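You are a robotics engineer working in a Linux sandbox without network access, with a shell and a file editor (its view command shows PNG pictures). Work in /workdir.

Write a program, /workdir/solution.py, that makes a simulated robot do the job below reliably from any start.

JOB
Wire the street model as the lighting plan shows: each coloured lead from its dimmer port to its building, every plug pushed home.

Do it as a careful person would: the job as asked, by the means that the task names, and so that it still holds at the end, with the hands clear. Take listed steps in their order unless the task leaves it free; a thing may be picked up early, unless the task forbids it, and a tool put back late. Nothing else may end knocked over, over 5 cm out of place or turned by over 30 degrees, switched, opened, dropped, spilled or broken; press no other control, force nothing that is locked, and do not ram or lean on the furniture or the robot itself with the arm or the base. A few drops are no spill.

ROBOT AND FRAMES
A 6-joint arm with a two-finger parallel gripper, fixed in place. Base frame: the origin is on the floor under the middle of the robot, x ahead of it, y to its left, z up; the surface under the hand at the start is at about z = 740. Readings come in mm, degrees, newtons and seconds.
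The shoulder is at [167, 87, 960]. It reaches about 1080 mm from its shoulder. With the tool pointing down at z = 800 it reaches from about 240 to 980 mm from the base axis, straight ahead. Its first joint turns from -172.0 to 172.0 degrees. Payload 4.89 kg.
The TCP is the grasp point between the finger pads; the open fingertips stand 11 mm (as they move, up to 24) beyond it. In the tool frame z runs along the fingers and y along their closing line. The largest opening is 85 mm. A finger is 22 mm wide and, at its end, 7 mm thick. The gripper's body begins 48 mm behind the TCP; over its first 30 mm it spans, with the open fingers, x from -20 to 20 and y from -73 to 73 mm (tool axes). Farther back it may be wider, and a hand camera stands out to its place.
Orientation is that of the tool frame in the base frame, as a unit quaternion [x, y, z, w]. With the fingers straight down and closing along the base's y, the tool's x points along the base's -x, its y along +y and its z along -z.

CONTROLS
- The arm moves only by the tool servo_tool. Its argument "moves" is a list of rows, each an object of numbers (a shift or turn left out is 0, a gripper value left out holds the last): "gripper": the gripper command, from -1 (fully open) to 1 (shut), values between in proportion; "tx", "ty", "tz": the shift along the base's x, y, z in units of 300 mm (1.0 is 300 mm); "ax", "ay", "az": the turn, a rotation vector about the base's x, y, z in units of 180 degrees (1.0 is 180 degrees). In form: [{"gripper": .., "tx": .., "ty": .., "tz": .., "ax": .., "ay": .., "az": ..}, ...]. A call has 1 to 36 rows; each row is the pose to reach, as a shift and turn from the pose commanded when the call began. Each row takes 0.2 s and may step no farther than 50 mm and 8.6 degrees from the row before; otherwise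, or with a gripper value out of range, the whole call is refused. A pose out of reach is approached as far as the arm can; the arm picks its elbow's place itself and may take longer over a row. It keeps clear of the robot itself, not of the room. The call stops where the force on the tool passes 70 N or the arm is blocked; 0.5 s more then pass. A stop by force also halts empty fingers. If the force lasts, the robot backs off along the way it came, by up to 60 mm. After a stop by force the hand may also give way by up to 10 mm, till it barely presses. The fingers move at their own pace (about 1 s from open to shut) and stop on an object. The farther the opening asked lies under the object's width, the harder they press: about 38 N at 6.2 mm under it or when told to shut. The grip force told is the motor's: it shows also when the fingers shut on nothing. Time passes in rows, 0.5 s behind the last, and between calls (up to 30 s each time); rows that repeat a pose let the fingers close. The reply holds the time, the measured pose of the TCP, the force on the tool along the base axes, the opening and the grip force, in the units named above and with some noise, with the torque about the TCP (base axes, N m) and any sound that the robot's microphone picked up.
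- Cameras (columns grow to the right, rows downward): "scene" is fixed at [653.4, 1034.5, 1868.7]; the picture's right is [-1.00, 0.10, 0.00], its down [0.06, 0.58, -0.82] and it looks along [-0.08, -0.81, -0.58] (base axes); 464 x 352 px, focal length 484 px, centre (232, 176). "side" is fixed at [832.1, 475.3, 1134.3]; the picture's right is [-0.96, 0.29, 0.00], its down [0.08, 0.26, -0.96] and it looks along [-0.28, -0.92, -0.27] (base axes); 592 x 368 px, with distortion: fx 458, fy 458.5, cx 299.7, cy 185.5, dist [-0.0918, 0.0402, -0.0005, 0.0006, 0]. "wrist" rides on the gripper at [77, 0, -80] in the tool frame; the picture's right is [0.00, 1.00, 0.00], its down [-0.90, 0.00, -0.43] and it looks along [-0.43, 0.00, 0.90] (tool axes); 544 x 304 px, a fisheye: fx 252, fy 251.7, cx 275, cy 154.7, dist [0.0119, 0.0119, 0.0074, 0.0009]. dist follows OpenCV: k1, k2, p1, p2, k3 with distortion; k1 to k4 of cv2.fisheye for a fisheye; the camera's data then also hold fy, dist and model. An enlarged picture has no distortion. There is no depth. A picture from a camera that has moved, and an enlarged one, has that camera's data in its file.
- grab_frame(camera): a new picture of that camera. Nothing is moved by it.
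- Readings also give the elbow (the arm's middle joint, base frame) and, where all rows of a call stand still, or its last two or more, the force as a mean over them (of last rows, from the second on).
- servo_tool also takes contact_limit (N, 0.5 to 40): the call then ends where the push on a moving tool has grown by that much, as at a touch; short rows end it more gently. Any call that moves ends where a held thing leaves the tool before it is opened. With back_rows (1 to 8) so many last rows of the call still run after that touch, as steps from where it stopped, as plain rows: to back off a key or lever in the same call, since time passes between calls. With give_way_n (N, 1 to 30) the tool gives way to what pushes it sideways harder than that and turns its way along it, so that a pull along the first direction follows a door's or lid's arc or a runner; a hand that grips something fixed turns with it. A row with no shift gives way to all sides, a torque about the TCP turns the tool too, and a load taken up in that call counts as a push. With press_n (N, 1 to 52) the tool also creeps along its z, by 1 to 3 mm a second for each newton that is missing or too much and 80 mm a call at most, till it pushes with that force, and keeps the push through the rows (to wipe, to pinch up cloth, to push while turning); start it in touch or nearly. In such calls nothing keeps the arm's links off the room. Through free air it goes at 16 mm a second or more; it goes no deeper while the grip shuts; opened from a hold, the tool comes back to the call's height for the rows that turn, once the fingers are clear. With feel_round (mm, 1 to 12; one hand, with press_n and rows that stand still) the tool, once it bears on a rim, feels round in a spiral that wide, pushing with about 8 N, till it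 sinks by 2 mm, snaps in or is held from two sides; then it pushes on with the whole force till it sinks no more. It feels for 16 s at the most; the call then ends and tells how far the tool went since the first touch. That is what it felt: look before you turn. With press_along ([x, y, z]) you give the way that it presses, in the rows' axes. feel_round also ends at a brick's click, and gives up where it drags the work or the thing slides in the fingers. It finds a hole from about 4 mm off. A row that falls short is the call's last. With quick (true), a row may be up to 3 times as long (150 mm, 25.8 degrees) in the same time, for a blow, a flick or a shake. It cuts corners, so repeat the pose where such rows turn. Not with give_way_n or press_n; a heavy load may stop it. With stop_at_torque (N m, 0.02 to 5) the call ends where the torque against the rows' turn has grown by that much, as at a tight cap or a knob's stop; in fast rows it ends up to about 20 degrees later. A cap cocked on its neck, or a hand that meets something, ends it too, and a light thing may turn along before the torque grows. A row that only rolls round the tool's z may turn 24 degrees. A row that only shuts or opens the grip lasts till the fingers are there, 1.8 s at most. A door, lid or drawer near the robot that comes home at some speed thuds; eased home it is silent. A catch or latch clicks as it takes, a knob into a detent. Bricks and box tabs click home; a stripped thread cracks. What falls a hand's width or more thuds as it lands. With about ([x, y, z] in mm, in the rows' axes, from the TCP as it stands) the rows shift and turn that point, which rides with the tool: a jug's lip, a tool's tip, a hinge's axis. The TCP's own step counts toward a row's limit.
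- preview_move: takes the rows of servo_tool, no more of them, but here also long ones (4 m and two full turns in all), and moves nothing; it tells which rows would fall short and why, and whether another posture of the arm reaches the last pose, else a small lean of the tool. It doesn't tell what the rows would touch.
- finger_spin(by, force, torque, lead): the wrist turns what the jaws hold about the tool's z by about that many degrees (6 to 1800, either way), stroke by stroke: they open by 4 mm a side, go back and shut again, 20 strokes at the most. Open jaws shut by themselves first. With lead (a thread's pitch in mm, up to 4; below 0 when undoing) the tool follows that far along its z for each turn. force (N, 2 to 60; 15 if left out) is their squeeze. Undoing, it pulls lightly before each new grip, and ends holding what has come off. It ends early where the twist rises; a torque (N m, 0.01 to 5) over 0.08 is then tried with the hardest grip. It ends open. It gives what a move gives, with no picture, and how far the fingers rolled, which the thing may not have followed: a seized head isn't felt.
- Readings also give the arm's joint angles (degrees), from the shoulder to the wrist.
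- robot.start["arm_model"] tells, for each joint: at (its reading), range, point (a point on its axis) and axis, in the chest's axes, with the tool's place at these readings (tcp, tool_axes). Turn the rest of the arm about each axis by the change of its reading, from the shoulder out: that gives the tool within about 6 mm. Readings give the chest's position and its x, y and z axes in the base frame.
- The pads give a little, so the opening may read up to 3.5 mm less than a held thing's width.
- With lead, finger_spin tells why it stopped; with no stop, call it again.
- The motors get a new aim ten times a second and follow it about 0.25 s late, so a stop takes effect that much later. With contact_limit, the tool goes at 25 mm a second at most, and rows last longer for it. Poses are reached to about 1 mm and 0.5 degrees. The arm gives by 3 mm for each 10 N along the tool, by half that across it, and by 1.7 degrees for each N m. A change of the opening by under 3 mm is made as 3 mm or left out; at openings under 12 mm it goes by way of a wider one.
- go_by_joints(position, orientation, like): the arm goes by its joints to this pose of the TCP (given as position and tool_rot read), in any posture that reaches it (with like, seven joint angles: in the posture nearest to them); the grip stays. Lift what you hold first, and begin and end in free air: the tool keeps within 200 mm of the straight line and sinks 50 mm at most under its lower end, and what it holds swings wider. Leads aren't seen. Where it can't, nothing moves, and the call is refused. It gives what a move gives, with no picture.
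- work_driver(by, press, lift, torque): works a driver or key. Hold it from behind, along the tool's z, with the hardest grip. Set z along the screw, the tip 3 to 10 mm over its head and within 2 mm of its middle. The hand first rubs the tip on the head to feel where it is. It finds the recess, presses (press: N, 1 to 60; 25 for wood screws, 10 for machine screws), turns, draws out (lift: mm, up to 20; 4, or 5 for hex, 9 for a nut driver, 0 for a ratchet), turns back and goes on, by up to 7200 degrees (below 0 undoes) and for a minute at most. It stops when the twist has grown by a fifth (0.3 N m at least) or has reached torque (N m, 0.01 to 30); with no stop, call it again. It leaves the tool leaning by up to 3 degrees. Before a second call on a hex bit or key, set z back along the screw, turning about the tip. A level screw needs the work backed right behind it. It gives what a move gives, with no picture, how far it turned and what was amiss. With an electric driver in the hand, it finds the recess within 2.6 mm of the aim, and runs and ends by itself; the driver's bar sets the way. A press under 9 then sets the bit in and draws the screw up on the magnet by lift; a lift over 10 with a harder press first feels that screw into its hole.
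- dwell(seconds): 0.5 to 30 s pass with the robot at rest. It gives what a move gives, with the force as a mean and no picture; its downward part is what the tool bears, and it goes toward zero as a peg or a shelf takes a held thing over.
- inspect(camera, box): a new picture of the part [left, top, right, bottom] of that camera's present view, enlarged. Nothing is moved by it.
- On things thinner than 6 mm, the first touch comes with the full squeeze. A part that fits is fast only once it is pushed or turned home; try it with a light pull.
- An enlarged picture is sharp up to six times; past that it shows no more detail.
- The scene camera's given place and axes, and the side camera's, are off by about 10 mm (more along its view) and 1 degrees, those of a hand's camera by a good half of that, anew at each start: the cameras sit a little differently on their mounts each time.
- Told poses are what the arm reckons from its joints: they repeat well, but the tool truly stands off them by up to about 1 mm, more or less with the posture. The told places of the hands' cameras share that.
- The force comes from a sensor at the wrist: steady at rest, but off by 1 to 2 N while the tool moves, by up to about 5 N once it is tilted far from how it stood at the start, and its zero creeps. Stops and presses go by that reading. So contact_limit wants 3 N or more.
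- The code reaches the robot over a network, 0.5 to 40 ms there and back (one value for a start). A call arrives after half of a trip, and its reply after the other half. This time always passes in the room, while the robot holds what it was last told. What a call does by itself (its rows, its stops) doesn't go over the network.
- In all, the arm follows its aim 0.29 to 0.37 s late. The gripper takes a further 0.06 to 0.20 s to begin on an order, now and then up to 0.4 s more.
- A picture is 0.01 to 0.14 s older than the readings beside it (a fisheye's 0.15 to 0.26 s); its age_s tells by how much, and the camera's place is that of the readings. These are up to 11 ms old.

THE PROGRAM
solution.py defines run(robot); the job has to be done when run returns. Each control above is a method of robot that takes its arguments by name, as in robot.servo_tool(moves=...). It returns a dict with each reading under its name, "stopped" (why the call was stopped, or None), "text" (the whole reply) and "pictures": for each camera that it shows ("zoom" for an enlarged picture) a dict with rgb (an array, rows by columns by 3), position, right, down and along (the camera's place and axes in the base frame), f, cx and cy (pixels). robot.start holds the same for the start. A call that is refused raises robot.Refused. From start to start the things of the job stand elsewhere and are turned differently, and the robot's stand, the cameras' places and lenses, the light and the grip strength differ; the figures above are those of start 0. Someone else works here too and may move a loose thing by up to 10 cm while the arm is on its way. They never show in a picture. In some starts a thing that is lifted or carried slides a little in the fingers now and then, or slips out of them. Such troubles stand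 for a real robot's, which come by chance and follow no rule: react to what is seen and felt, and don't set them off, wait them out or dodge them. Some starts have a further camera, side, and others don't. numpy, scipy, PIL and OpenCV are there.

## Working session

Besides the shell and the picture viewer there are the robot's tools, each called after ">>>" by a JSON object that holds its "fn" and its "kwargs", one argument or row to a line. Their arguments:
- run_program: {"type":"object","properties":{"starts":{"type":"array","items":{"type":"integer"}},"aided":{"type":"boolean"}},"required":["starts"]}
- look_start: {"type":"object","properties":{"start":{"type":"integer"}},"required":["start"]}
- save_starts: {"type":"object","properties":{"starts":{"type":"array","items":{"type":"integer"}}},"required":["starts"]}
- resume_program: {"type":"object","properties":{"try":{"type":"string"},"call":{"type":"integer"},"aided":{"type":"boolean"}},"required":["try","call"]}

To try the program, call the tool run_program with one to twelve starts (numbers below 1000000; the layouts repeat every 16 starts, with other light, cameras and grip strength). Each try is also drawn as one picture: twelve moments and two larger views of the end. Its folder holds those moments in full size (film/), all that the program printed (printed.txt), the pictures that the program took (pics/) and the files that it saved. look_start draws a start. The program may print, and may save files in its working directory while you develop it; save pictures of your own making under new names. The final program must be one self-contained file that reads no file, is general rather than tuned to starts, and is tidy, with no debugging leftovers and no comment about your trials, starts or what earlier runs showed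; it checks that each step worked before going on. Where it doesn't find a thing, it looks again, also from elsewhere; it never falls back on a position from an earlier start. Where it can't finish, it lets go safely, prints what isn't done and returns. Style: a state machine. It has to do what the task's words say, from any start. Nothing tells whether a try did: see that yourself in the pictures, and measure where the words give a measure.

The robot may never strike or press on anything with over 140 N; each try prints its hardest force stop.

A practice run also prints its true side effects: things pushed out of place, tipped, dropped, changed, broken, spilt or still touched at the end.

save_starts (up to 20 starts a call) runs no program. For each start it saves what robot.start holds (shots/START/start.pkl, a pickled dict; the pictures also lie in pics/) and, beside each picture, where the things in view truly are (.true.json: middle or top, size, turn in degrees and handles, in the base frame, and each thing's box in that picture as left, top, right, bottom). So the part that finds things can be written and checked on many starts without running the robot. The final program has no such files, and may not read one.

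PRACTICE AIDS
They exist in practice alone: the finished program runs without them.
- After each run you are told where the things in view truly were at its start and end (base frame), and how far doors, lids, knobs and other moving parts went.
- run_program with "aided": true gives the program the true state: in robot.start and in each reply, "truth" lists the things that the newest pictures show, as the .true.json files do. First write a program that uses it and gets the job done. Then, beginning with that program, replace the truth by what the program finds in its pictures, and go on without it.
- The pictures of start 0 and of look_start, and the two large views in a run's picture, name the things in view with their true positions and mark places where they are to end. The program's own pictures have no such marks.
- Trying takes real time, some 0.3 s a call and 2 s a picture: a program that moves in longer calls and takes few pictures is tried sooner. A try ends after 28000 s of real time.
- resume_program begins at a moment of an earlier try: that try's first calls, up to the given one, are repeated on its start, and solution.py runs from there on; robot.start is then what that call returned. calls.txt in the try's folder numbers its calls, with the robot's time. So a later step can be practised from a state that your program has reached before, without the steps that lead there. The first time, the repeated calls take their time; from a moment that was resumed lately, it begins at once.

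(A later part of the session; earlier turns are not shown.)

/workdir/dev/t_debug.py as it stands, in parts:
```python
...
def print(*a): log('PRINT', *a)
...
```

```bash
cd /workdir && sed -n 420,850p solution.py
```

```text
        depths = rays @ (self.centre - origin)
        steps = depths[:, None] + np.arange(-26, 26, 0.5)
        points = origin - self.centre + rays[:, None] * steps[..., None]
        along = points @ self.axis
        off = np.linalg.norm(points - along[..., None] * self.axis, axis=-1)
        boot = np.interp(along, (-BOOT, -BODY), (CORD_R + 0.6, BOOT_R))
        gaps = np.minimum(np.maximum(abs(along) - BODY, off - PLUG_R),
                          np.maximum(abs(along + BODY) - (BOOT - BODY), off - boot))
        nearest = np.arange(len(rays)), gaps.argmin(1)
        return gaps[nearest], along[nearest]


def plug_pattern(yaw):
    """Weights that add up to 1.5 over a plug seen from above, and those of its body alone."""
    local = plane((34, 34, 0), (0, -1, 0), (-1, 0, 0), 69, 69) @ turn("z", yaw)
    along, off = local[..., 0], abs(local[..., 1])
    body = (abs(along) < BODY - 0.5) & (off < PLUG_R - 0.5)
    beside = (abs(along) < BOOT) & (off > PLUG_R + 1.5) & (off < PLUG_R + 4)
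    tail = (along < -BODY - 1) & (along > -BOOT - 5) & (off < 2.5)
    ahead = (along > BODY + 1) & (along < BOOT + 5) & (off < PLUG_R)
    shoulders = (along < -BODY - 1.5) & (along > -BOOT) & (off > BOOT_R + 1) & (off < PLUG_R + 1)
    weights = ((body, 1.0), (tail, 0.5), (beside, -0.3), (ahead, -0.4), (shoulders, -0.2))
    return sum(zone * weight / zone.sum() for zone, weight in weights).astype(np.float32), body


PLUG_PATTERNS = {yaw: plug_pattern(yaw) for yaw in range(-180, 180, 4)}


def table_grey(view, seen):
    """The table's colour in a picture, from the places of the map that it shows."""
    places = MAP[::4, ::4][seen[::4, ::4]]
    places = places[inside_table(places) > 5]
    colours = view.sample(places[None, :30000]) if len(places) else view.rgb
    return np.median(colours, axis=(0, 1)).astype(np.float32)


def unhidden(view, screens):
    """Which places of the map a picture shows, with none of the screens (their corners) in the way."""
    clear = np.ones(view.rgb.shape[:2], np.uint8)
    for corners in screens:
        outline = cv2.convexHull(np.clip(view.project(corners), -2e4, 2e4).astype(np.int32))
        cv2.fillConvexPoly(clear, outline, 0)
    return view.shows(MAP) & (view.sample(MAP, clear) > 0)


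class Survey:
    """Where each colour lies on the table, as masks with one pixel to the mm."""

    def __init__(self, views, screens):
        self.masks = {colour: np.zeros(MAP.shape[:2], bool) for colour in COLOURS}
        self.camera = views[0].place
        for view in views:
            seen = unhidden(view, screens)
            self.grey = table_grey(view, seen)
            if not seen.any():
                continue
            window = ndimage.find_objects(seen.astype(int))[0]
            scaled = view.sample(MAP[window]) / self.grey
            on_table = seen[window] & (inside_table(MAP[window]) > 3)
            shade = np.clip(100 * np.where(on_table, scaled.mean(2), 1.0), 70, 250).astype(np.uint8)
            scaled *= 100.0 / cv2.medianBlur(shade, 61)[..., None]
            for colour, mask in self.masks.items():
                mask[window] |= (tint(scaled, colour) > 0.42) & seen[window]
        for colour, mask in self.masks.items():
            self.masks[colour] = union(parts(mask, 40))
        self.bodies = union(grown(depth_in(mask) > 5.0, 5) for mask in self.masks.values())

    def at_height(self, point, height):
        """The point at another height that the camera sees in line with this one."""
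        return point + (self.camera - point) * (height - point[2]) / (self.camera[2] - point[2])

    def leads(self, colours):
        return union(self.masks[colour] for colour in colours)

    def others(self, colour):
        return self.leads(set(COLOURS) - {colour})

    def crossings_over(self, colour, others):
        """How often these other leads lie across a lead, and so cut it into pieces."""
        mask = self.masks[colour]
        bridged = mask | (grown(self.leads(others), 2) & grown(mask, 14))
        return len(parts(mask)) - sum((part & mask).any() for part in parts(bridged))

    def uncut_from(self, colour, plug):
        """How much of a lead is seen in one piece with this plug, in square mm."""
        return max((part.sum() for part in parts(self.masks[colour])
                    if patch(part, plug.centre, 0.0, PLUG_R, (0, PLUG_R)).any()), default=0)

    def plugs(self, colour):
        mask, found = self.masks[colour].astype(np.float32), []
        for _ in range(4):
            depth = depth_in(mask)
            row, column = np.unravel_index(depth.argmax(), depth.shape)
            if depth.max() < 5.0 or len(found) == 2:
                break
            crop = cv2.getRectSubPix(mask, (101, 101), (float(column), float(row)))
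            scores = {yaw: cv2.minMaxLoc(cv2.matchTemplate(crop, pattern, cv2.TM_CCORR))
                      for yaw, (pattern, _) in PLUG_PATTERNS.items()}
            yaw = max(scores, key=lambda y: scores[y][1])
            _, score, _, (left, top) = scores[yaw]
            centre = MAP[row, column] - np.array([top - 16.0, left - 16.0, 0.0])
            if score > 1.0:
                found.append(Plug(self.at_height(centre, PLUG_R), heading(yaw)))
            ends = map_pixels(centre + np.outer((-10, 10), heading(yaw))).astype(int)
            cv2.line(mask, ends[0], ends[1], 0.0, 15)
        return found

    def cord(self, colour):
        """Places along the middle of a lead's cord, and the cord's direction at each."""
        depth = depth_in(self.masks[colour])
        ridge = (depth > 0.9) & (depth > ndimage.maximum_filter(depth, 3) - 0.3) & ~grown(depth > 4.2, 12)
        places = map_places(ridge)
        directions = []
        for place in places:
            near = places[np.linalg.norm(places - place, axis=1) < 12]
            directions.append(np.linalg.svd(near - near.mean(0))[2][0])
        return places, np.reshape(directions, (-1, 3))

    def tightness(self, colour, places):
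        """By how many mm these places on a cord lie too near other cords, plugs or the table's edge."""
        columns, rows = map_pixels(places).astype(int).T
        room = depth_in(~(self.others(colour) | self.bodies))[rows, columns]
        own = cv2.filter2D(self.masks[colour].astype(np.float32), -1, disc(12))[rows, columns]
        doubled = own > 1.4 * np.percentile(own, 30)
        return np.maximum(28.0 - np.minimum(room, inside_table(places)), 0.0) + 10.0 * doubled


def patch(mask, centre, yaw, along, across):
    """The values of a mask round centre, at these distances along yaw and to both sides of it."""
    places = (centre + np.arange(-along, along + 1)[:, None, None] * heading(yaw)
              + np.r_[np.arange(*across), -np.arange(*across)][None, :, None] * heading(yaw + 90))
    return sample(mask.astype(np.uint8), map_pixels(places)) > 0


def sighted_plug(surveys, colour, rough):
    """The plug that two close surveys show near a rough place, at the height where they agree."""
    found = [min(survey.plugs(colour), key=lambda p: np.linalg.norm(p.centre - rough), default=None)
             for survey in surveys]
    if any(plug is None or np.linalg.norm(plug.centre - rough) > 30.0 for plug in found):
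        return None
    pairs = [[survey.at_height(plug.centre, height) for survey, plug in zip(surveys, found)]
             for height in np.arange(PLUG_R, 50.0)]
    closest = min(pairs, key=lambda pair: np.linalg.norm(pair[0] - pair[1]))
    return Plug(np.mean(closest, axis=0), found[0].axis)


def fit_plug(views, greys, colour, guess):
    """Fits a plug to its outline in close pictures. Returns None where it doesn't fit."""
    outlines = []
    for view, grey in zip(views, greys):
        amount = cv2.GaussianBlur(tint(view.rgb / grey, colour).astype(np.float32), (0, 0), 1.5)
        inner = view.sample(guess.centre + np.arange(-10, 11)[None, :, None] * guess.axis, amount)
        level = np.clip(100.0 + 100.0 * amount / max(np.median(inner), 0.3), 0, 255).astype(np.uint8)
        outlines.append((view.place, view.ray(pixels_of(cv2.Canny(level, 30, 60, L2gradient=True))[::3])))

    def plug_at(x):
        return Plug(x[:3], turn("z", x[3]) @ turn("y", -x[4])[:, 0])

    def close_to(plug, origin, rays, band):
        gaps, along = plug.miss(origin, rays)
        return origin, rays[(abs(gaps) < band) & (along > 2.0 - BOOT)]

    def misfit(x, edges, band, flatness):
        errors = [soft(plug_at(x).miss(*edge)[0] - x[5], band / 5.0) for edge in edges]
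        prior = flatness * np.array([x[2] - guess.centre[2], x[4] / 4.0, 3.0 * x[5]])
        return np.concatenate(errors + [prior])

    # The unknowns are the place, the yaw, the tilt and how much too wide the outline is. At first
    # the plug is held level at the guessed height.
    x = np.r_[guess.centre, yaw_of(guess.axis), 0.0, 0.0]
    for band, flatness in ((7.0, 3.0), (4.0, 0.3), (1.5, 0.1)):
        edges = [close_to(plug_at(x), *outline, band) for outline in outlines]
        if min(len(rays) for _, rays in edges) < 30:
            return None
        fit = least_squares(misfit, x, args=(edges, band, flatness), x_scale=(1, 1, 1, 3, 3, 0.3),
                            max_nfev=30)
        x = fit.x
    if np.median(abs(fit.fun)) > 0.35 or x[2] < PLUG_R - 2.5:
        return None
    if x[2] < PLUG_R + 1.3 and abs(x[4]) < 2.5:
        x[2], x[4] = PLUG_R, 0.0
    return plug_at(x)


def soft(errors, scale):
    """Errors with those beyond scale counting ever less."""
    return np.sign(errors) * scale * np.sqrt(np.log1p((errors / scale) ** 2))


# Seen from above and a little behind, a plug's body hides so much of the gap in front of it.
FRONT_OVERLAP = 1.0


def plug_gap(view, grey, colour, socket):
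    """How far the plug in a socket stands out from home, seen from above; None without a plug."""
    step = 0.25
    grid = plane((0, SOCKET_Y[socket] + 10, SOCKET_Z), (0, -step, 0), (-step, 0, 0), 81, 220)
    width = (tint(view.sample(grid) / grey, colour) > 0.35).sum(1) * step
    if width[:int(2 * BODY / step)].mean() < 0.6 * PLUG_R:
        return None
    # A cord can cut the body into pieces or seem to move one of its ends, so both ends have to agree.
    body = width[:, None] > PLUG_R + BOOT_R
    pieces = [np.flatnonzero(part) * step for part in parts(body, int(3.0 / step))]
    front = min((rows[0] for rows in pieces), default=0.0) + FRONT_OVERLAP
    rear = max((rows[-1] + step for rows in pieces if rows[0] < 2 * BODY), default=0.0)
    return float(min(front, rear - 2 * BODY))


# ---------------------------------------------------------------- the arm

TIP = 23.5
CAMERA_AT = np.array([77.0, 0.0, -80.0 - TIP])
CLEAR_SIGHT = 16.0
GIVE_PER_N = 0.3


class Trouble(Exception):
    """A step didn't work."""


@dataclass(frozen=True)
class Pose:
    """The point between the shut fingertips, and how the hand faces and leans."""
    point: np.ndarray
    yaw: float
    pitch: float

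    @property
    def axes(self):
        return tool_axes(self.yaw, self.pitch)

    @property
    def vector(self):
        return np.r_[self.point, self.yaw, self.pitch]

    def shifted(self, by):
        return Pose(self.point + by, self.yaw, self.pitch)

    def at_height(self, z):
        return self.shifted((z - self.point[2]) * UP)


def sight_pose(target, distance, yaw, tilt):
    """The pose that sees target from a distance, looking along yaw and tilt off the vertical."""
    sight = heading(yaw) * math.sin(math.radians(tilt)) - UP * math.cos(math.radians(tilt))
    pitch = tilt - CLEAR_SIGHT
    return Pose(target - distance * sight - tool_axes(yaw, pitch) @ CAMERA_AT, yaw, pitch)


class Arm:
    """Moves the hand and takes pictures, all in the frame that it is given."""

    def __init__(self, robot):
        self.robot = robot
        self.frame = Frame((0.0, 0.0, TABLE_Z), 0.0)
        self.mount = np.zeros(6)
        self.reading = robot.start
        self.aim_tcp, self.aim_axes = self.measured_tool()
        model = robot.start["arm_model"]
        points = np.array(model["point"], float)
        sideways = np.array(model["axis"][1], float)
        flat = points - np.outer(points @ sideways, sideways)
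        self.shoulder = np.array(robot.start["chest position"], float) + points[0]
        self.side_offset = float((points[5] - points[0]) @ sideways)
        self.span = np.linalg.norm(flat[3] - flat[1]) + np.linalg.norm(flat[4] - flat[3])
        self.wrist_link, self.hand_length = abs(np.array(model["axis"])[5:] @ (model["tcp"] - points[5]))
        self.wrist_lens = View(robot.start["pictures"]["wrist"])

    def measured_tool(self):
        return (np.array(self.reading["position"], float),
                Rotation.from_quat(self.reading["tool_rot"]).as_matrix())

    def as_pose(self, tcp, axes):
        point = self.frame.from_base(tcp + TIP * axes[:, 2])
        axes = self.frame.axes.T @ axes
        yaw = self.unwound(point, yaw_of(axes[:, 1]) - 90.0)
        return Pose(point, yaw, math.degrees(math.atan2(axes[:, 2] @ heading(yaw), -axes[2, 2])))

    def as_tool(self, pose):
        axes = self.frame.axes @ pose.axes
        return self.frame.to_base(pose.point) - TIP * axes[:, 2], axes

    @property
    def pose(self):
        """The pose that was last asked for."""
        return self.as_pose(self.aim_tcp, self.aim_axes)

    @property
    def measured(self):
        return self.as_pose(*self.measured_tool())

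    @property
    def gap(self):
        return self.reading["finger_gap"]

    @property
    def force(self):
        return np.array(self.reading["wrist_force"]) @ self.frame.axes

    def outward(self, point):
        """The yaw of the arm's plane when the hand is at point."""
        reach = self.frame.to_base(point) - self.shoulder
        lean = math.asin(min(self.side_offset / max(np.hypot(*reach[:2]), 1.0), 1.0))
        return yaw_of(reach) - math.degrees(lean) - self.frame.yaw

    def unwound(self, point, yaw):
        """The same yaw, counted as the last joint has it."""
        return self.outward(point) + wrap(yaw - self.outward(point))

    def reaches(self, pose, spare=12.0):
        tcp, axes = self.as_tool(pose)
        wrist = tcp - self.hand_length * axes[:, 2]
        outward = self.outward(self.frame.from_base(wrist))
        sideways = heading(outward + self.frame.yaw + 90.0)
        link = unit(np.cross(axes[:, 2], sideways))
        stretch = np.linalg.norm(wrist - self.side_offset * sideways - self.wrist_link * link
                                 - self.shoulder)
        return (230.0 < stretch < self.span - spare and np.hypot(*tcp[:2]) > 300.0
                and abs(wrap(pose.yaw - outward)) < 162.0 and abs(outward + self.frame.yaw) < 103.0)

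    def path_through(self, poses, times):
        """The poses at these times (0 to 1) on the straight ways from each pose to the next."""
        knots, stamps = self.schedule(poses)
        rows = [np.interp(np.asarray(times) * stamps[-1], stamps, column) for column in knots.T]
        return [Pose(row[:3], row[3], row[4]) for row in np.transpose(rows)]

    def schedule(self, poses):
        """The poses as vectors, and the seconds after which each is reached at full speed."""
        knots = np.array([Pose(p.point, self.unwound(p.point, p.yaw), p.pitch).vector for p in poses])
        steps = np.diff(knots, axis=0)
        times = np.maximum(np.linalg.norm(steps[:, :3], axis=1) / 200.0,
                           np.hypot(steps[:, 3], steps[:, 4]) / 36.0)
        return knots, np.r_[0.0, np.cumsum(times + 1e-6)]

    def move(self, *poses, pace=1.0, opening=None, rest=1):
        """Goes smoothly through poses in free air."""
        poses = (self.pose, *poses)
        duration = self.schedule(poses)[1][-1] / pace
        calls = math.ceil(duration / 5.4)
        count = math.ceil(duration / calls / 0.2)
        speeds = np.convolve(np.ones(count), np.ones(min(5, count)))
        for part in range(calls):
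            path = self.path_through(poses, (part + np.cumsum(speeds) / speeds.sum()) / calls)
            stopped = self.follow(path + path[-1:] * (rest if part == calls - 1 else 0), opening)
            if stopped:
                raise Trouble(f"the arm was stopped: {stopped}")
        if np.linalg.norm(self.measured_tool()[0] - self.aim_tcp) > 2.5:
            self.aim_tcp, self.aim_axes = self.measured_tool()
            self.follow([poses[-1]] * (rest + 1))

    def move_exactly(self, pose):
        """Goes to pose, and then makes up for what the joints fell short."""
        self.move(pose, pace=0.5)
        self.follow([self.pose.shifted(pose.point - self.measured.point)] * 2)

    def feel(self, by, step, limit):
        """Shifts the hand in short steps. Returns whether it was stopped on the way."""
        count = math.ceil(np.linalg.norm(by) / step)
        return bool(self.follow([self.pose.shifted(by * (k + 1) / count) for k in range(count)],
                                contact_limit=limit))

    def settle(self, force):
        """Gives way or pushes on, until the hand feels this force."""
        for _ in range(4):
            load = self.force - force
            if np.linalg.norm(load) < 2.5:
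                break
            self.follow([self.pose.shifted(GIVE_PER_N * load * (1.0, 0.5, 1.0))] * 2)
        self.aim_tcp, self.aim_axes = self.measured_tool()

    def rows(self, path):
        rows = []
        for tcp, axes in map(self.as_tool, path):
            shift = (tcp - self.aim_tcp) / 300.0
            twist = Rotation.from_matrix(axes @ self.aim_axes.T).as_rotvec() / math.pi
            rows.append(dict(zip(("tx", "ty", "tz", "ax", "ay", "az"), map(float, [*shift, *twist]))))
        return rows

    def follow(self, path, opening=None, **options):
        """One call of the servo. Returns why it ended early or fell short, or None."""
        rows = self.rows(path)
        if opening is not None:
            rows[0]["gripper"] = self.grip_command(opening)
        self.reading = self.robot.servo_tool(moves=rows, **options)
        fell_short = "out of reach" in self.reading["text"]
        stopped = self.reading["stopped"] or ("out of reach" if fell_short else None)
        self.aim_tcp, self.aim_axes = self.measured_tool() if stopped else self.as_tool(path[-1])
        return stopped

    def heard_snap(self):
        return "snap" in self.reading["text"] or "click" in self.reading["text"]

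    @staticmethod
    def grip_command(opening):
        return float(np.clip(1.0 - opening / 42.5, -1.0, 1.0))

    def grip(self, opening):
        self.reading = self.robot.servo_tool(moves=[{"gripper": self.grip_command(opening)}])
        return self.gap

    def told_view(self, box):
        reply = self.robot.inspect(camera="wrist", box=[int(round(edge)) for edge in box])
        return View(reply["pictures"]["zoom"])

    def placed(self, view):
        """A view as the robot told it, brought to where the camera truly was."""
        return view.corrected(self.mount).seen_in(self.frame)

    def wide_view(self):
        return View(self.robot.grab_frame(camera="wrist")["pictures"]["wrist"])

    def lens(self):
        """The wrist camera's whole view as it stands, without a new picture."""
        tcp, axes = self.measured_tool()
        start_axes = Rotation.from_quat(self.robot.start["tool_rot"]).as_matrix()
        view = copy.copy(self.wrist_lens)
        view.place = tcp + axes @ start_axes.T @ (view.place - self.robot.start["position"])
        view.axes = view.axes @ start_axes @ axes.T
        return self.placed(view)

    def picture_of(self, points):
        """An enlarged picture that takes in these points."""
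        lens = self.lens()
        pixels = lens.project(points).reshape(-1, 2)
        low = np.clip(pixels.min(0), 0, lens.size - 50)
        high = np.clip(pixels.max(0), low + 50, lens.size)
        return self.placed(self.told_view([*low, *high]))


# ---------------------------------------------------------------- room for the hand
```

```bash
cd /workdir && python3 - <<'P'
import ast,re,collections
src=open('solution.py').read(); t=ast.parse(src)
names=[n.name for n in ast.walk(t) if isinstance(n,(ast.FunctionDef,ast.ClassDef))]
names+=[x.id for n in t.body if isinstance(n,ast.Assign) for x in n.targets if isinstance(x,ast.Name)]
names+=[a.asname or a.name for n in t.body if isinstance(n,(ast.Import,ast.ImportFrom)) for a in n.names]
names+=list({n.attr for n in ast.walk(t) if isinstance(n,ast.Attribute) and isinstance(n.ctx,ast.Store)})
for n in sorted(set(names)):
    if len(re.findall(r'\b'+n+r'\b',src))<2: print('unused',n)
print(re.findall(r'(?i).*(?:truth|open\(|pickle|trial|start \d|debug).*',src))
P
cp solution.py dev/final_run038.txt; md5sum solution.py
cat > dev/x_check.py <<'P'
"""usage: x_check.py RUN : reads truth lines pasted or saved in the run's folder"""
import sys,glob,os
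for d in sorted(glob.glob(f'/workdir/runs/{sys.argv[1]}_*'))[:1]: print(os.listdir(d))
P
python3 dev/x_check.py 037 | cut -c1-600
```

```text
[]
f7b3bfcf4fad7973d550eed6b9bb1c11  solution.py
['d005_survey.pkl', 'd019_survey.pkl', 'log.txt', 'd015_survey.pkl', 'd045_survey.pkl', 'film', 'd027_survey.pkl', 'd023_survey.pkl', 'd025_survey.pkl', 'calls.txt', 'd050_hand.pkl', 'd010_survey.pkl', 'd049_survey.pkl', 'solution.py', 'd053_survey.pkl', 'd048_survey.pkl', 'd037_survey.pkl', 'd031_survey.pkl', 'd030_survey.pkl', 'd044_survey.pkl', 'd006_survey.pkl', 'd013_survey.pkl', 'd022_survey.pkl', 'd026_survey.pkl', 'd002_survey.pkl', 'd011_survey.pkl', 'd004_survey.pkl', 'd041_survey.pkl', 'd007_survey.pkl', 'd008_hand.pkl', 'd042_hand.pkl', 'd051_survey.pkl', 'd032_survey.pkl', 'd014_s
```

>>> {"fn": "run_program", "kwargs": {
  "starts": [3008,3009,3010,3011,3012,3013,3014,3015]
}}

```text
start 3008: the program ran to its end; ended at 1283 s after 573 calls; force stops 0; side effects: none; picture: runs/038_start3008/film.png
truly, at the start (base frame, mm): red model lead middle [199.0, -564.0, 743.0]; red plug middle [282.0, -662.0, 747.0], turned -149.0 degrees; red plug middle [245.0, -685.0, 747.0], turned -149.0 degrees; blue model lead middle [748.0, -223.0, 744.0]; blue plug middle [803.0, -291.0, 747.0], turned -105.0 degrees; blue plug middle [791.0, -334.0, 747.0], turned -105.0 degrees; yellow model lead middle [328.0, -574.0, 743.0]; yellow plug middle [404.0, -681.0, 747.0], turned -158.0 degrees; yellow plug middle [363.0, -697.0, 747.0], turned -158.0 degrees; green model lead middle [804.0, -213.0, 743.0]; green plug middle [911.0, -285.0, 747.0], turned -134.0 degrees; green plug middle [881.0, -317.0, 747.0], turned -134.0 degrees; white model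 lead middle [64.0, -735.0, 743.0]; white plug middle [189.0, -768.0, 747.0], turned -115.0 degrees; white plug middle [170.0, -808.0, 747.0], turned -115.0 degrees
truly, at the end (base frame, mm): red model lead middle [478.0, -213.0, 762.0]; red plug middle [528.0, -327.0, 778.0], turned -135.0 degrees; red plug middle [608.0, -247.0, 778.0], turned -135.0 degrees; blue model lead middle [421.0, -327.0, 763.0]; blue plug middle [502.0, -353.0, 778.0], turned -134.0 degrees; blue plug middle [387.0, -468.0, 778.0], turned -135.0 degrees; yellow model lead middle [498.0, -231.0, 758.0]; yellow plug middle [649.0, -206.0, 778.0], turned -135.0 degrees; yellow plug middle [477.0, -378.0, 778.0], turned -135.0 degrees; green model lead middle [329.0, -372.0, 756.0]; green plug middle [346.0, -509.0, 778.0], turned -135.0 degrees; green plug middle [452.0, -404.0, 778.0], turned -134.0 degrees; white model lead middle [425.0, -285.0, 762.0]; white plug middle [426.0, -429.0, 778.0], turned -135.0 degrees; white plug middle [567.0, -288.0, 778.0], turned -135.0 degrees; lighting plan middle [718.0, -621.0, 872.0], turned -143.0 degrees

start 3009: the program ran to its end; ended at 676 s after 382 calls; force stops 0; side effects: none; picture: runs/038_start3009/film.png
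truly, at the start (base frame, mm): red model lead middle [387.0, -775.0, 746.0]; red plug middle [516.0, -775.0, 747.0], turned -104.0 degrees; red plug middle [506.0, -818.0, 747.0], turned -104.0 degrees; blue model lead middle [798.0, -137.0, 743.0]; blue plug middle [916.0, -188.0, 747.0], turned -124.0 degrees; blue plug middle [892.0, -225.0, 747.0], turned -124.0 degrees; yellow model lead middle [430.0, -451.0, 743.0]; yellow plug middle [480.0, -570.0, 747.0], turned -167.0 degrees; yellow plug middle [437.0, -580.0, 747.0], turned -167.0 degrees; green model lead middle [936.0, -76.0, 743.0]; green plug middle [1049.0, -139.0, 747.0], turned -129.0 degrees; green plug middle [1021.0, -173.0, 747.0], turned -129.0 degrees; white model lead middle [303.0, -596.0, 743.0]; white plug middle [360.0, -712.0, 747.0], turned -164.0 degrees; white plug middle [318.0, -724.0, 747.0], turned -164.0 degrees
truly, at the end (base frame, mm): red model lead middle [632.0, -209.0, 756.0]; red plug middle [669.0, -327.0, 778.0], turned -135.0 degrees; red plug middle [749.0, -247.0, 778.0], turned -135.0 degrees; blue model lead middle [509.0, -343.0, 757.0]; blue plug middle [529.0, -467.0, 777.0], turned -136.0 degrees; blue plug middle [644.0, -353.0, 778.0], turned -134.0 degrees; yellow model lead middle [641.0, -230.0, 758.0]; yellow plug middle [619.0, -378.0, 778.0], turned -136.0 degrees; yellow plug middle [790.0, -206.0, 778.0], turned -135.0 degrees; green model lead middle [474.0, -367.0, 758.0]; green plug middle [488.0, -509.0, 778.0], turned -136.0 degrees; green plug middle [593.0, -403.0, 778.0], turned -135.0 degrees; white model lead middle [567.0, -296.0, 758.0]; white plug middle [568.0, -429.0, 778.0], turned -135.0 degrees; white plug middle [708.0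, -288.0, 778.0], turned -135.0 degrees; lighting plan middle [864.0, -605.0, 872.0], turned -152.0 degrees

start 3010: the program ran to its end; ended at 653 s after 375 calls; force stops 0; side effects: none; picture: runs/038_start3010/film.png
truly, at the start (base frame, mm): red model lead middle [307.0, -497.0, 743.0]; red plug middle [403.0, -584.0, 747.0], turned -142.0 degrees; red plug middle [368.0, -611.0, 747.0], turned -142.0 degrees; blue model lead middle [829.0, 3.0, 743.0]; blue plug middle [882.0, -114.0, 747.0], turned -166.0 degrees; blue plug middle [840.0, -125.0, 747.0], turned -165.0 degrees; yellow model lead middle [438.0, -508.0, 743.0]; yellow plug middle [554.0, -564.0, 747.0], turned -126.0 degrees; yellow plug middle [528.0, -600.0, 747.0], turned -126.0 degrees; green model lead middle [963.0, -61.0, 743.0]; green plug middle [1057.0, -150.0, 747.0], turned -143.0 degrees; green plug middle [1022.0, -177.0, 747.0], turned -143.0 degrees; white model lead middle [227.0, -607.0, 743.0]; white plug middle [346.0, -658.0, 747.0], turned -123.0 degrees; white plug middle [322.0, -695.0, 747.0], turned -123.0 degrees
truly, at the end (base frame, mm): red model lead middle [587.0, -107.0, 756.0]; red plug middle [634.0, -221.0, 778.0], turned -135.0 degrees; red plug middle [714.0, -141.0, 778.0], turned -135.0 degrees; blue model lead middle [476.0, -236.0, 758.0]; blue plug middle [493.0, -362.0, 778.0], turned -135.0 degrees; blue plug middle [608.0, -247.0, 778.0], turned -135.0 degrees; yellow model lead middle [607.0, -125.0, 759.0]; yellow plug middle [583.0, -272.0, 778.0], turned -135.0 degrees; yellow plug middle [754.0, -100.0, 777.0], turned -134.0 degrees; green model lead middle [440.0, -260.0, 758.0]; green plug middle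 [452.0, -403.0, 778.0], turned -136.0 degrees; green plug middle [558.0, -297.0, 778.0], turned -135.0 degrees; white model lead middle [531.0, -182.0, 760.0]; white plug middle [532.0, -323.0, 778.0], turned -135.0 degrees; white plug middle [673.0, -182.0, 778.0], turned -135.0 degrees; lighting plan middle [902.0, -460.0, 872.0], turned -119.0 degrees

start 3011: the program ran to its end; ended at 763 s after 418 calls; force stops 0; side effects: none; picture: runs/038_start3011/film.png
truly, at the start (base frame, mm): red model lead middle [428.0, -800.0, 745.0]; red plug middle [553.0, -834.0, 747.0], turned -120.0 degrees; red plug middle [531.0, -872.0, 747.0], turned -120.0 degrees; blue model lead middle [831.0, -221.0, 744.0]; blue plug middle [903.0, -327.0, 747.0], turned -156.0 degrees; blue plug middle [863.0, -347.0, 747.0], turned -155.0 degrees; yellow model lead middle [378.0, -608.0, 743.0]; yellow plug middle [442.0, -721.0, 747.0], turned -164.0 degrees; yellow plug middle [400.0, -733.0, 747.0], turned -164.0 degrees; green model lead middle [789.0, -190.0, 744.0]; green plug middle [919.0, -188.0, 747.0], turned -100.0 degrees; green plug middle [910.0, -233.0, 747.0], turned -98.0 degrees; white model lead middle [308.0, -790.0, 743.0]; white plug middle [372.0, -902.0, 747.0], turned -160.0 degrees; white plug middle [330.0, -917.0, 747.0], turned -160.0 degrees
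truly, at the end (base frame, mm): red model lead middle [562.0, -278.0, 755.0]; red plug middle [599.0, -398.0, 778.0], turned -135.0 degrees; red plug middle [679.0, -318.0, 778.0], turned -135.0 degrees; blue model lead middle [443.0, -405.0, 759.0]; blue plug middle [458.0, -539.0, 778.0], turned -135.0 degrees; blue plug middle [573.0, -423.0, 778.0], turned -135.0 degrees; yellow model lead middle [551.0, -297.0, 765.0]; yellow plug middle [548.0, -449.0, 778.0], turned -135.0 degrees; yellow plug middle [720.0, -277.0, 778.0], turned -135.0 degrees; green model lead middle [385.0, -442.0, 752.0]; green plug middle [522.0, -474.0, 778.0], turned -135.0 degrees; green plug middle [417.0, -580.0, 778.0], turned -135.0 degrees; white model lead middle [502.0, -358.0, 759.0]; white plug middle [497.0, -499.0, 778.0], turned -135.0 degrees; white plug middle [637.0, -359.0, 778.0], turned -134.0 degrees; lighting plan middle [778.0, -697.0, 872.0], turned -124.0 degrees
pick: the fingers met something over the white plug

start 3012: the program ran to its end; ended at 671 s after 371 calls; force stops 0; side effects: none; picture: runs/038_start3012/film.png
truly, at the start (base frame, mm): red model lead middle [269.0, -737.0, 744.0]; red plug middle [391.0, -775.0, 747.0], turned -121.0 degrees; red plug middle [372.0, -817.0, 747.0], turned -121.0 degrees; blue model lead middle [750.0, -72.0, 743.0]; blue plug middle [794.0, -193.0, 747.0], turned -170.0 degrees; blue plug middle [750.0, -200.0, 747.0], turned -170.0 degrees; yellow model lead middle [241.0, -515.0, 743.0]; yellow plug middle [338.0, -601.0, 747.0], turned -141.0 degrees; yellow plug middle [304.0, -628.0, 747.0], turned -141.0 degrees; green model lead middle [736.0, -199.0, 744.0]; green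 plug middle [848.0, -241.0, 747.0], turned -106.0 degrees; green plug middle [836.0, -284.0, 747.0], turned -106.0 degrees; white model lead middle [282.0, -724.0, 745.0]; white plug middle [316.0, -850.0, 747.0], turned -164.0 degrees; white plug middle [259.0, -850.0, 747.0], turned 174.0 degrees; lighting plan middle [729.0, -569.0, 872.0], turned -150.0 degrees
truly, at the end (base frame, mm): red model lead middle [472.0, -230.0, 762.0]; red plug middle [528.0, -327.0, 778.0], turned -135.0 degrees; red plug middle [608.0, -247.0, 778.0], turned -135.0 degrees; blue model lead middle [375.0, -331.0, 761.0]; blue plug middle [387.0, -468.0, 778.0], turned -136.0 degrees; blue plug middle [503.0, -353.0, 778.0], turned -134.0 degrees; yellow model lead middle [498.0, -230.0, 761.0]; yellow plug middle [477.0, -378.0, 778.0], turned -136.0 degrees; yellow plug middle [649.0, -206.0, 778.0], turned -134.0 degrees; green model lead middle [324.0, -384.0, 756.0]; green plug middle [346.0, -509.0, 778.0], turned -135.0 degrees; green plug middle [452.0, -404.0, 778.0], turned -135.0 degrees; white model lead middle [411.0, -283.0, 760.0]; white plug middle [426.0, -429.0, 778.0], turned -135.0 degrees; white plug middle [567.0, -288.0, 777.0], turned -134.0 degrees; lighting plan middle [729.0, -569.0, 872.0], turned -150.0 degrees

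start 3013: the program ran to its end; ended at 720 s after 395 calls; force stops 0; side effects: none; picture: runs/038_start3013/film.png
truly, at the start (base frame, mm): red model lead middle [318.0, -732.0, 743.0]; red plug middle [426.0, -802.0, 747.0], turned -132.0 degrees; red plug middle [397.0, -834.0, 747.0], turned -132.0 degrees; blue model lead middle [691.0, -181.0, 743.0]; blue plug middle [800.0, -238.0, 747.0], turned -116.0 degrees; blue plug middle [781.0, -278.0, 747.0], turned -116.0 degrees; yellow model lead middle [326.0, -560.0, 743.0]; yellow plug middle [424.0, -647.0, 747.0], turned -148.0 degrees; yellow plug middle [387.0, -670.0, 747.0], turned -148.0 degrees; green model lead middle [812.0, -177.0, 743.0]; green plug middle [891.0, -275.0, 747.0], turned -143.0 degrees; green plug middle [856.0, -301.0, 747.0], turned -143.0 degrees; white model lead middle [158.0, -736.0, 743.0]; white plug middle [279.0, -781.0, 747.0], turned -120.0 degrees; white plug middle [257.0, -819.0, 747.0], turned -120.0 degrees
truly, at the end (base frame, mm): red model lead middle [465.0, -278.0, 769.0]; red plug middle [528.0, -327.0, 778.0], turned -135.0 degrees; red plug middle [608.0, -247.0, 778.0], turned -134.0 degrees; blue model lead middle [389.0, -329.0, 766.0]; blue plug middle [387.0, -468.0, 778.0], turned -135.0 degrees; blue plug middle [503.0, -353.0, 778.0], turned -135.0 degrees; yellow model lead middle [500.0, -229.0, 759.0]; yellow plug middle [477.0, -378.0, 778.0], turned -136.0 degrees; yellow plug middle [649.0, -206.0, 778.0], turned -135.0 degrees; green model lead middle [369.0, -360.0, 772.0]; green plug middle [347.0, -509.0, 778.0], turned -136.0 degrees; green plug middle [452.0, -403.0, 778.0], turned -135.0 degrees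; white model lead middle [414.0, -287.0, 770.0]; white plug middle [426.0, -429.0, 778.0], turned -135.0 degrees; white plug middle [567.0, -288.0, 778.0], turned -135.0 degrees; lighting plan middle [710.0, -678.0, 872.0], turned -151.0 degrees

start 3014: the program ran to its end; ended at 705 s after 373 calls; force stops 0; side effects: none; picture: runs/038_start3014/film.png
truly, at the start (base frame, mm): red model lead middle [248.0, -620.0, 743.0]; red plug middle [328.0, -721.0, 747.0], turned -151.0 degrees; red plug middle [290.0, -742.0, 747.0], turned -151.0 degrees; blue model lead middle [786.0, -253.0, 743.0]; blue plug middle [903.0, -306.0, 747.0], turned -123.0 degrees; blue plug middle [879.0, -343.0, 747.0], turned -123.0 degrees; yellow model lead middle [355.0, -676.0, 743.0]; yellow plug middle [462.0, -738.0, 747.0], turned -119.0 degrees; yellow plug middle [441.0, -777.0, 747.0], turned -119.0 degrees; green model lead middle [814.0, -120.0, 743.0]; green plug middle [940.0, -148.0, 747.0], turned -112.0 degrees; green plug middle [924.0, -189.0, 747.0], turned -112.0 degrees; white model lead middle [306.0, -796.0, 743.0]; white plug middle [379.0, -902.0, 747.0], turned -155.0 degrees; white plug middle [339.0, -920.0, 747.0], turned -155.0 degrees
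truly, at the end (base frame, mm): red model lead middle [555.0, -280.0, 754.0]; red plug middle [599.0, -398.0, 778.0], turned -135.0 degrees; red plug middle [679.0, -318.0, 778.0], turned -135.0 degrees; blue model lead middle [436.0, -418.0, 757.0]; blue plug middle [458.0, -538.0, 778.0], turned -136.0 degrees; blue plug middle [573.0, -423.0, 778.0], turned -134.0 degrees; yellow model lead middle [568.0, -304.0, 762.0]; yellow plug middle [548.0, -449.0, 778.0], turned -136.0 degrees; yellow plug middle [720.0, -277.0, 778.0], turned -135.0 degrees; green model lead middle [398.0, -442.0, 757.0]; green plug middle [417.0, -579.0, 778.0], turned -136.0 degrees; green plug middle [522.0, -474.0, 778.0], turned -135.0 degrees; white model lead middle [493.0, -366.0, 771.0]; white plug middle [638.0, -359.0, 778.0], turned -135.0 degrees; white plug middle [497.0, -500.0, 778.0], turned -135.0 degrees; lighting plan middle [782.0, -639.0, 872.0], turned -129.0 degrees

start 3015: the program ran to its end; ended at 737 s after 413 calls; force stops 0; side effects: none; picture: runs/038_start3015/film.png
truly, at the start (base frame, mm): red model lead middle [418.0, -718.0, 743.0]; red plug middle [531.0, -776.0, 747.0], turned -122.0 degrees; red plug middle [508.0, -813.0, 747.0], turned -122.0 degrees; blue model lead middle [954.0, -222.0, 743.0]; blue plug middle [1041.0, -321.0, 747.0], turned -160.0 degrees; blue plug middle [1000.0, -335.0, 747.0], turned -160.0 degrees; yellow model lead middle [481.0, -579.0, 743.0]; yellow plug middle [560.0, -685.0, 747.0], turned -166.0 degrees; yellow plug middle [517.0, -696.0, 747.0], turned -166.0 degrees; green model lead middle [904.0, -167.0, 744.0]; green plug middle [1021.0, -199.0, 747.0], turned -101.0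 degrees; green plug middle [1013.0, -243.0, 747.0], turned -101.0 degrees; white model lead middle [274.0, -725.0, 743.0]; white plug middle [401.0, -751.0, 747.0], turned -111.0 degrees; white plug middle [385.0, -792.0, 747.0], turned -111.0 degrees
truly, at the end (base frame, mm): red model lead middle [632.0, -210.0, 757.0]; red plug middle [670.0, -327.0, 778.0], turned -135.0 degrees; red plug middle [748.0, -246.0, 777.0], turned -134.0 degrees; blue model lead middle [517.0, -332.0, 758.0]; blue plug middle [529.0, -468.0, 778.0], turned -135.0 degrees; blue plug middle [644.0, -353.0, 778.0], turned -135.0 degrees; yellow model lead middle [627.0, -219.0, 773.0]; yellow plug middle [619.0, -378.0, 778.0], turned -135.0 degrees; yellow plug middle [790.0, -206.0, 778.0], turned -135.0 degrees; green model lead middle [466.0, -379.0, 757.0]; green plug middle [488.0, -509.0, 778.0], turned -135.0 degrees; green plug middle [593.0, -404.0, 778.0], turned -135.0 degrees; white model lead middle [566.0, -288.0, 763.0]; white plug middle [568.0, -429.0, 778.0], turned -135.0 degrees; white plug middle [708.0, -288.0, 778.0], turned -135.0 degrees; lighting plan middle [871.0, -590.0, 872.0], turned -120.0 degrees
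```

```bash
cd /workdir; md5sum solution.py; ls -d runs/038* runs/039* 2>/dev/null; for d in runs/038*; do echo "== $d"; cat $d/printed.txt; done; wc -l runs/038_start3008/calls.txt
```

```text
f7b3bfcf4fad7973d550eed6b9bb1c11  solution.py
runs/038_start3008
runs/038_start3009
runs/038_start3010
runs/038_start3011
runs/038_start3012
runs/038_start3013
runs/038_start3014
runs/038_start3015
== runs/038_start3008
== runs/038_start3009
== runs/038_start3010
== runs/038_start3011
pick: the fingers met something over the white plug
== runs/038_start3012
== runs/038_start3013
== runs/038_start3014
== runs/038_start3015
573 runs/038_start3008/calls.txt
```

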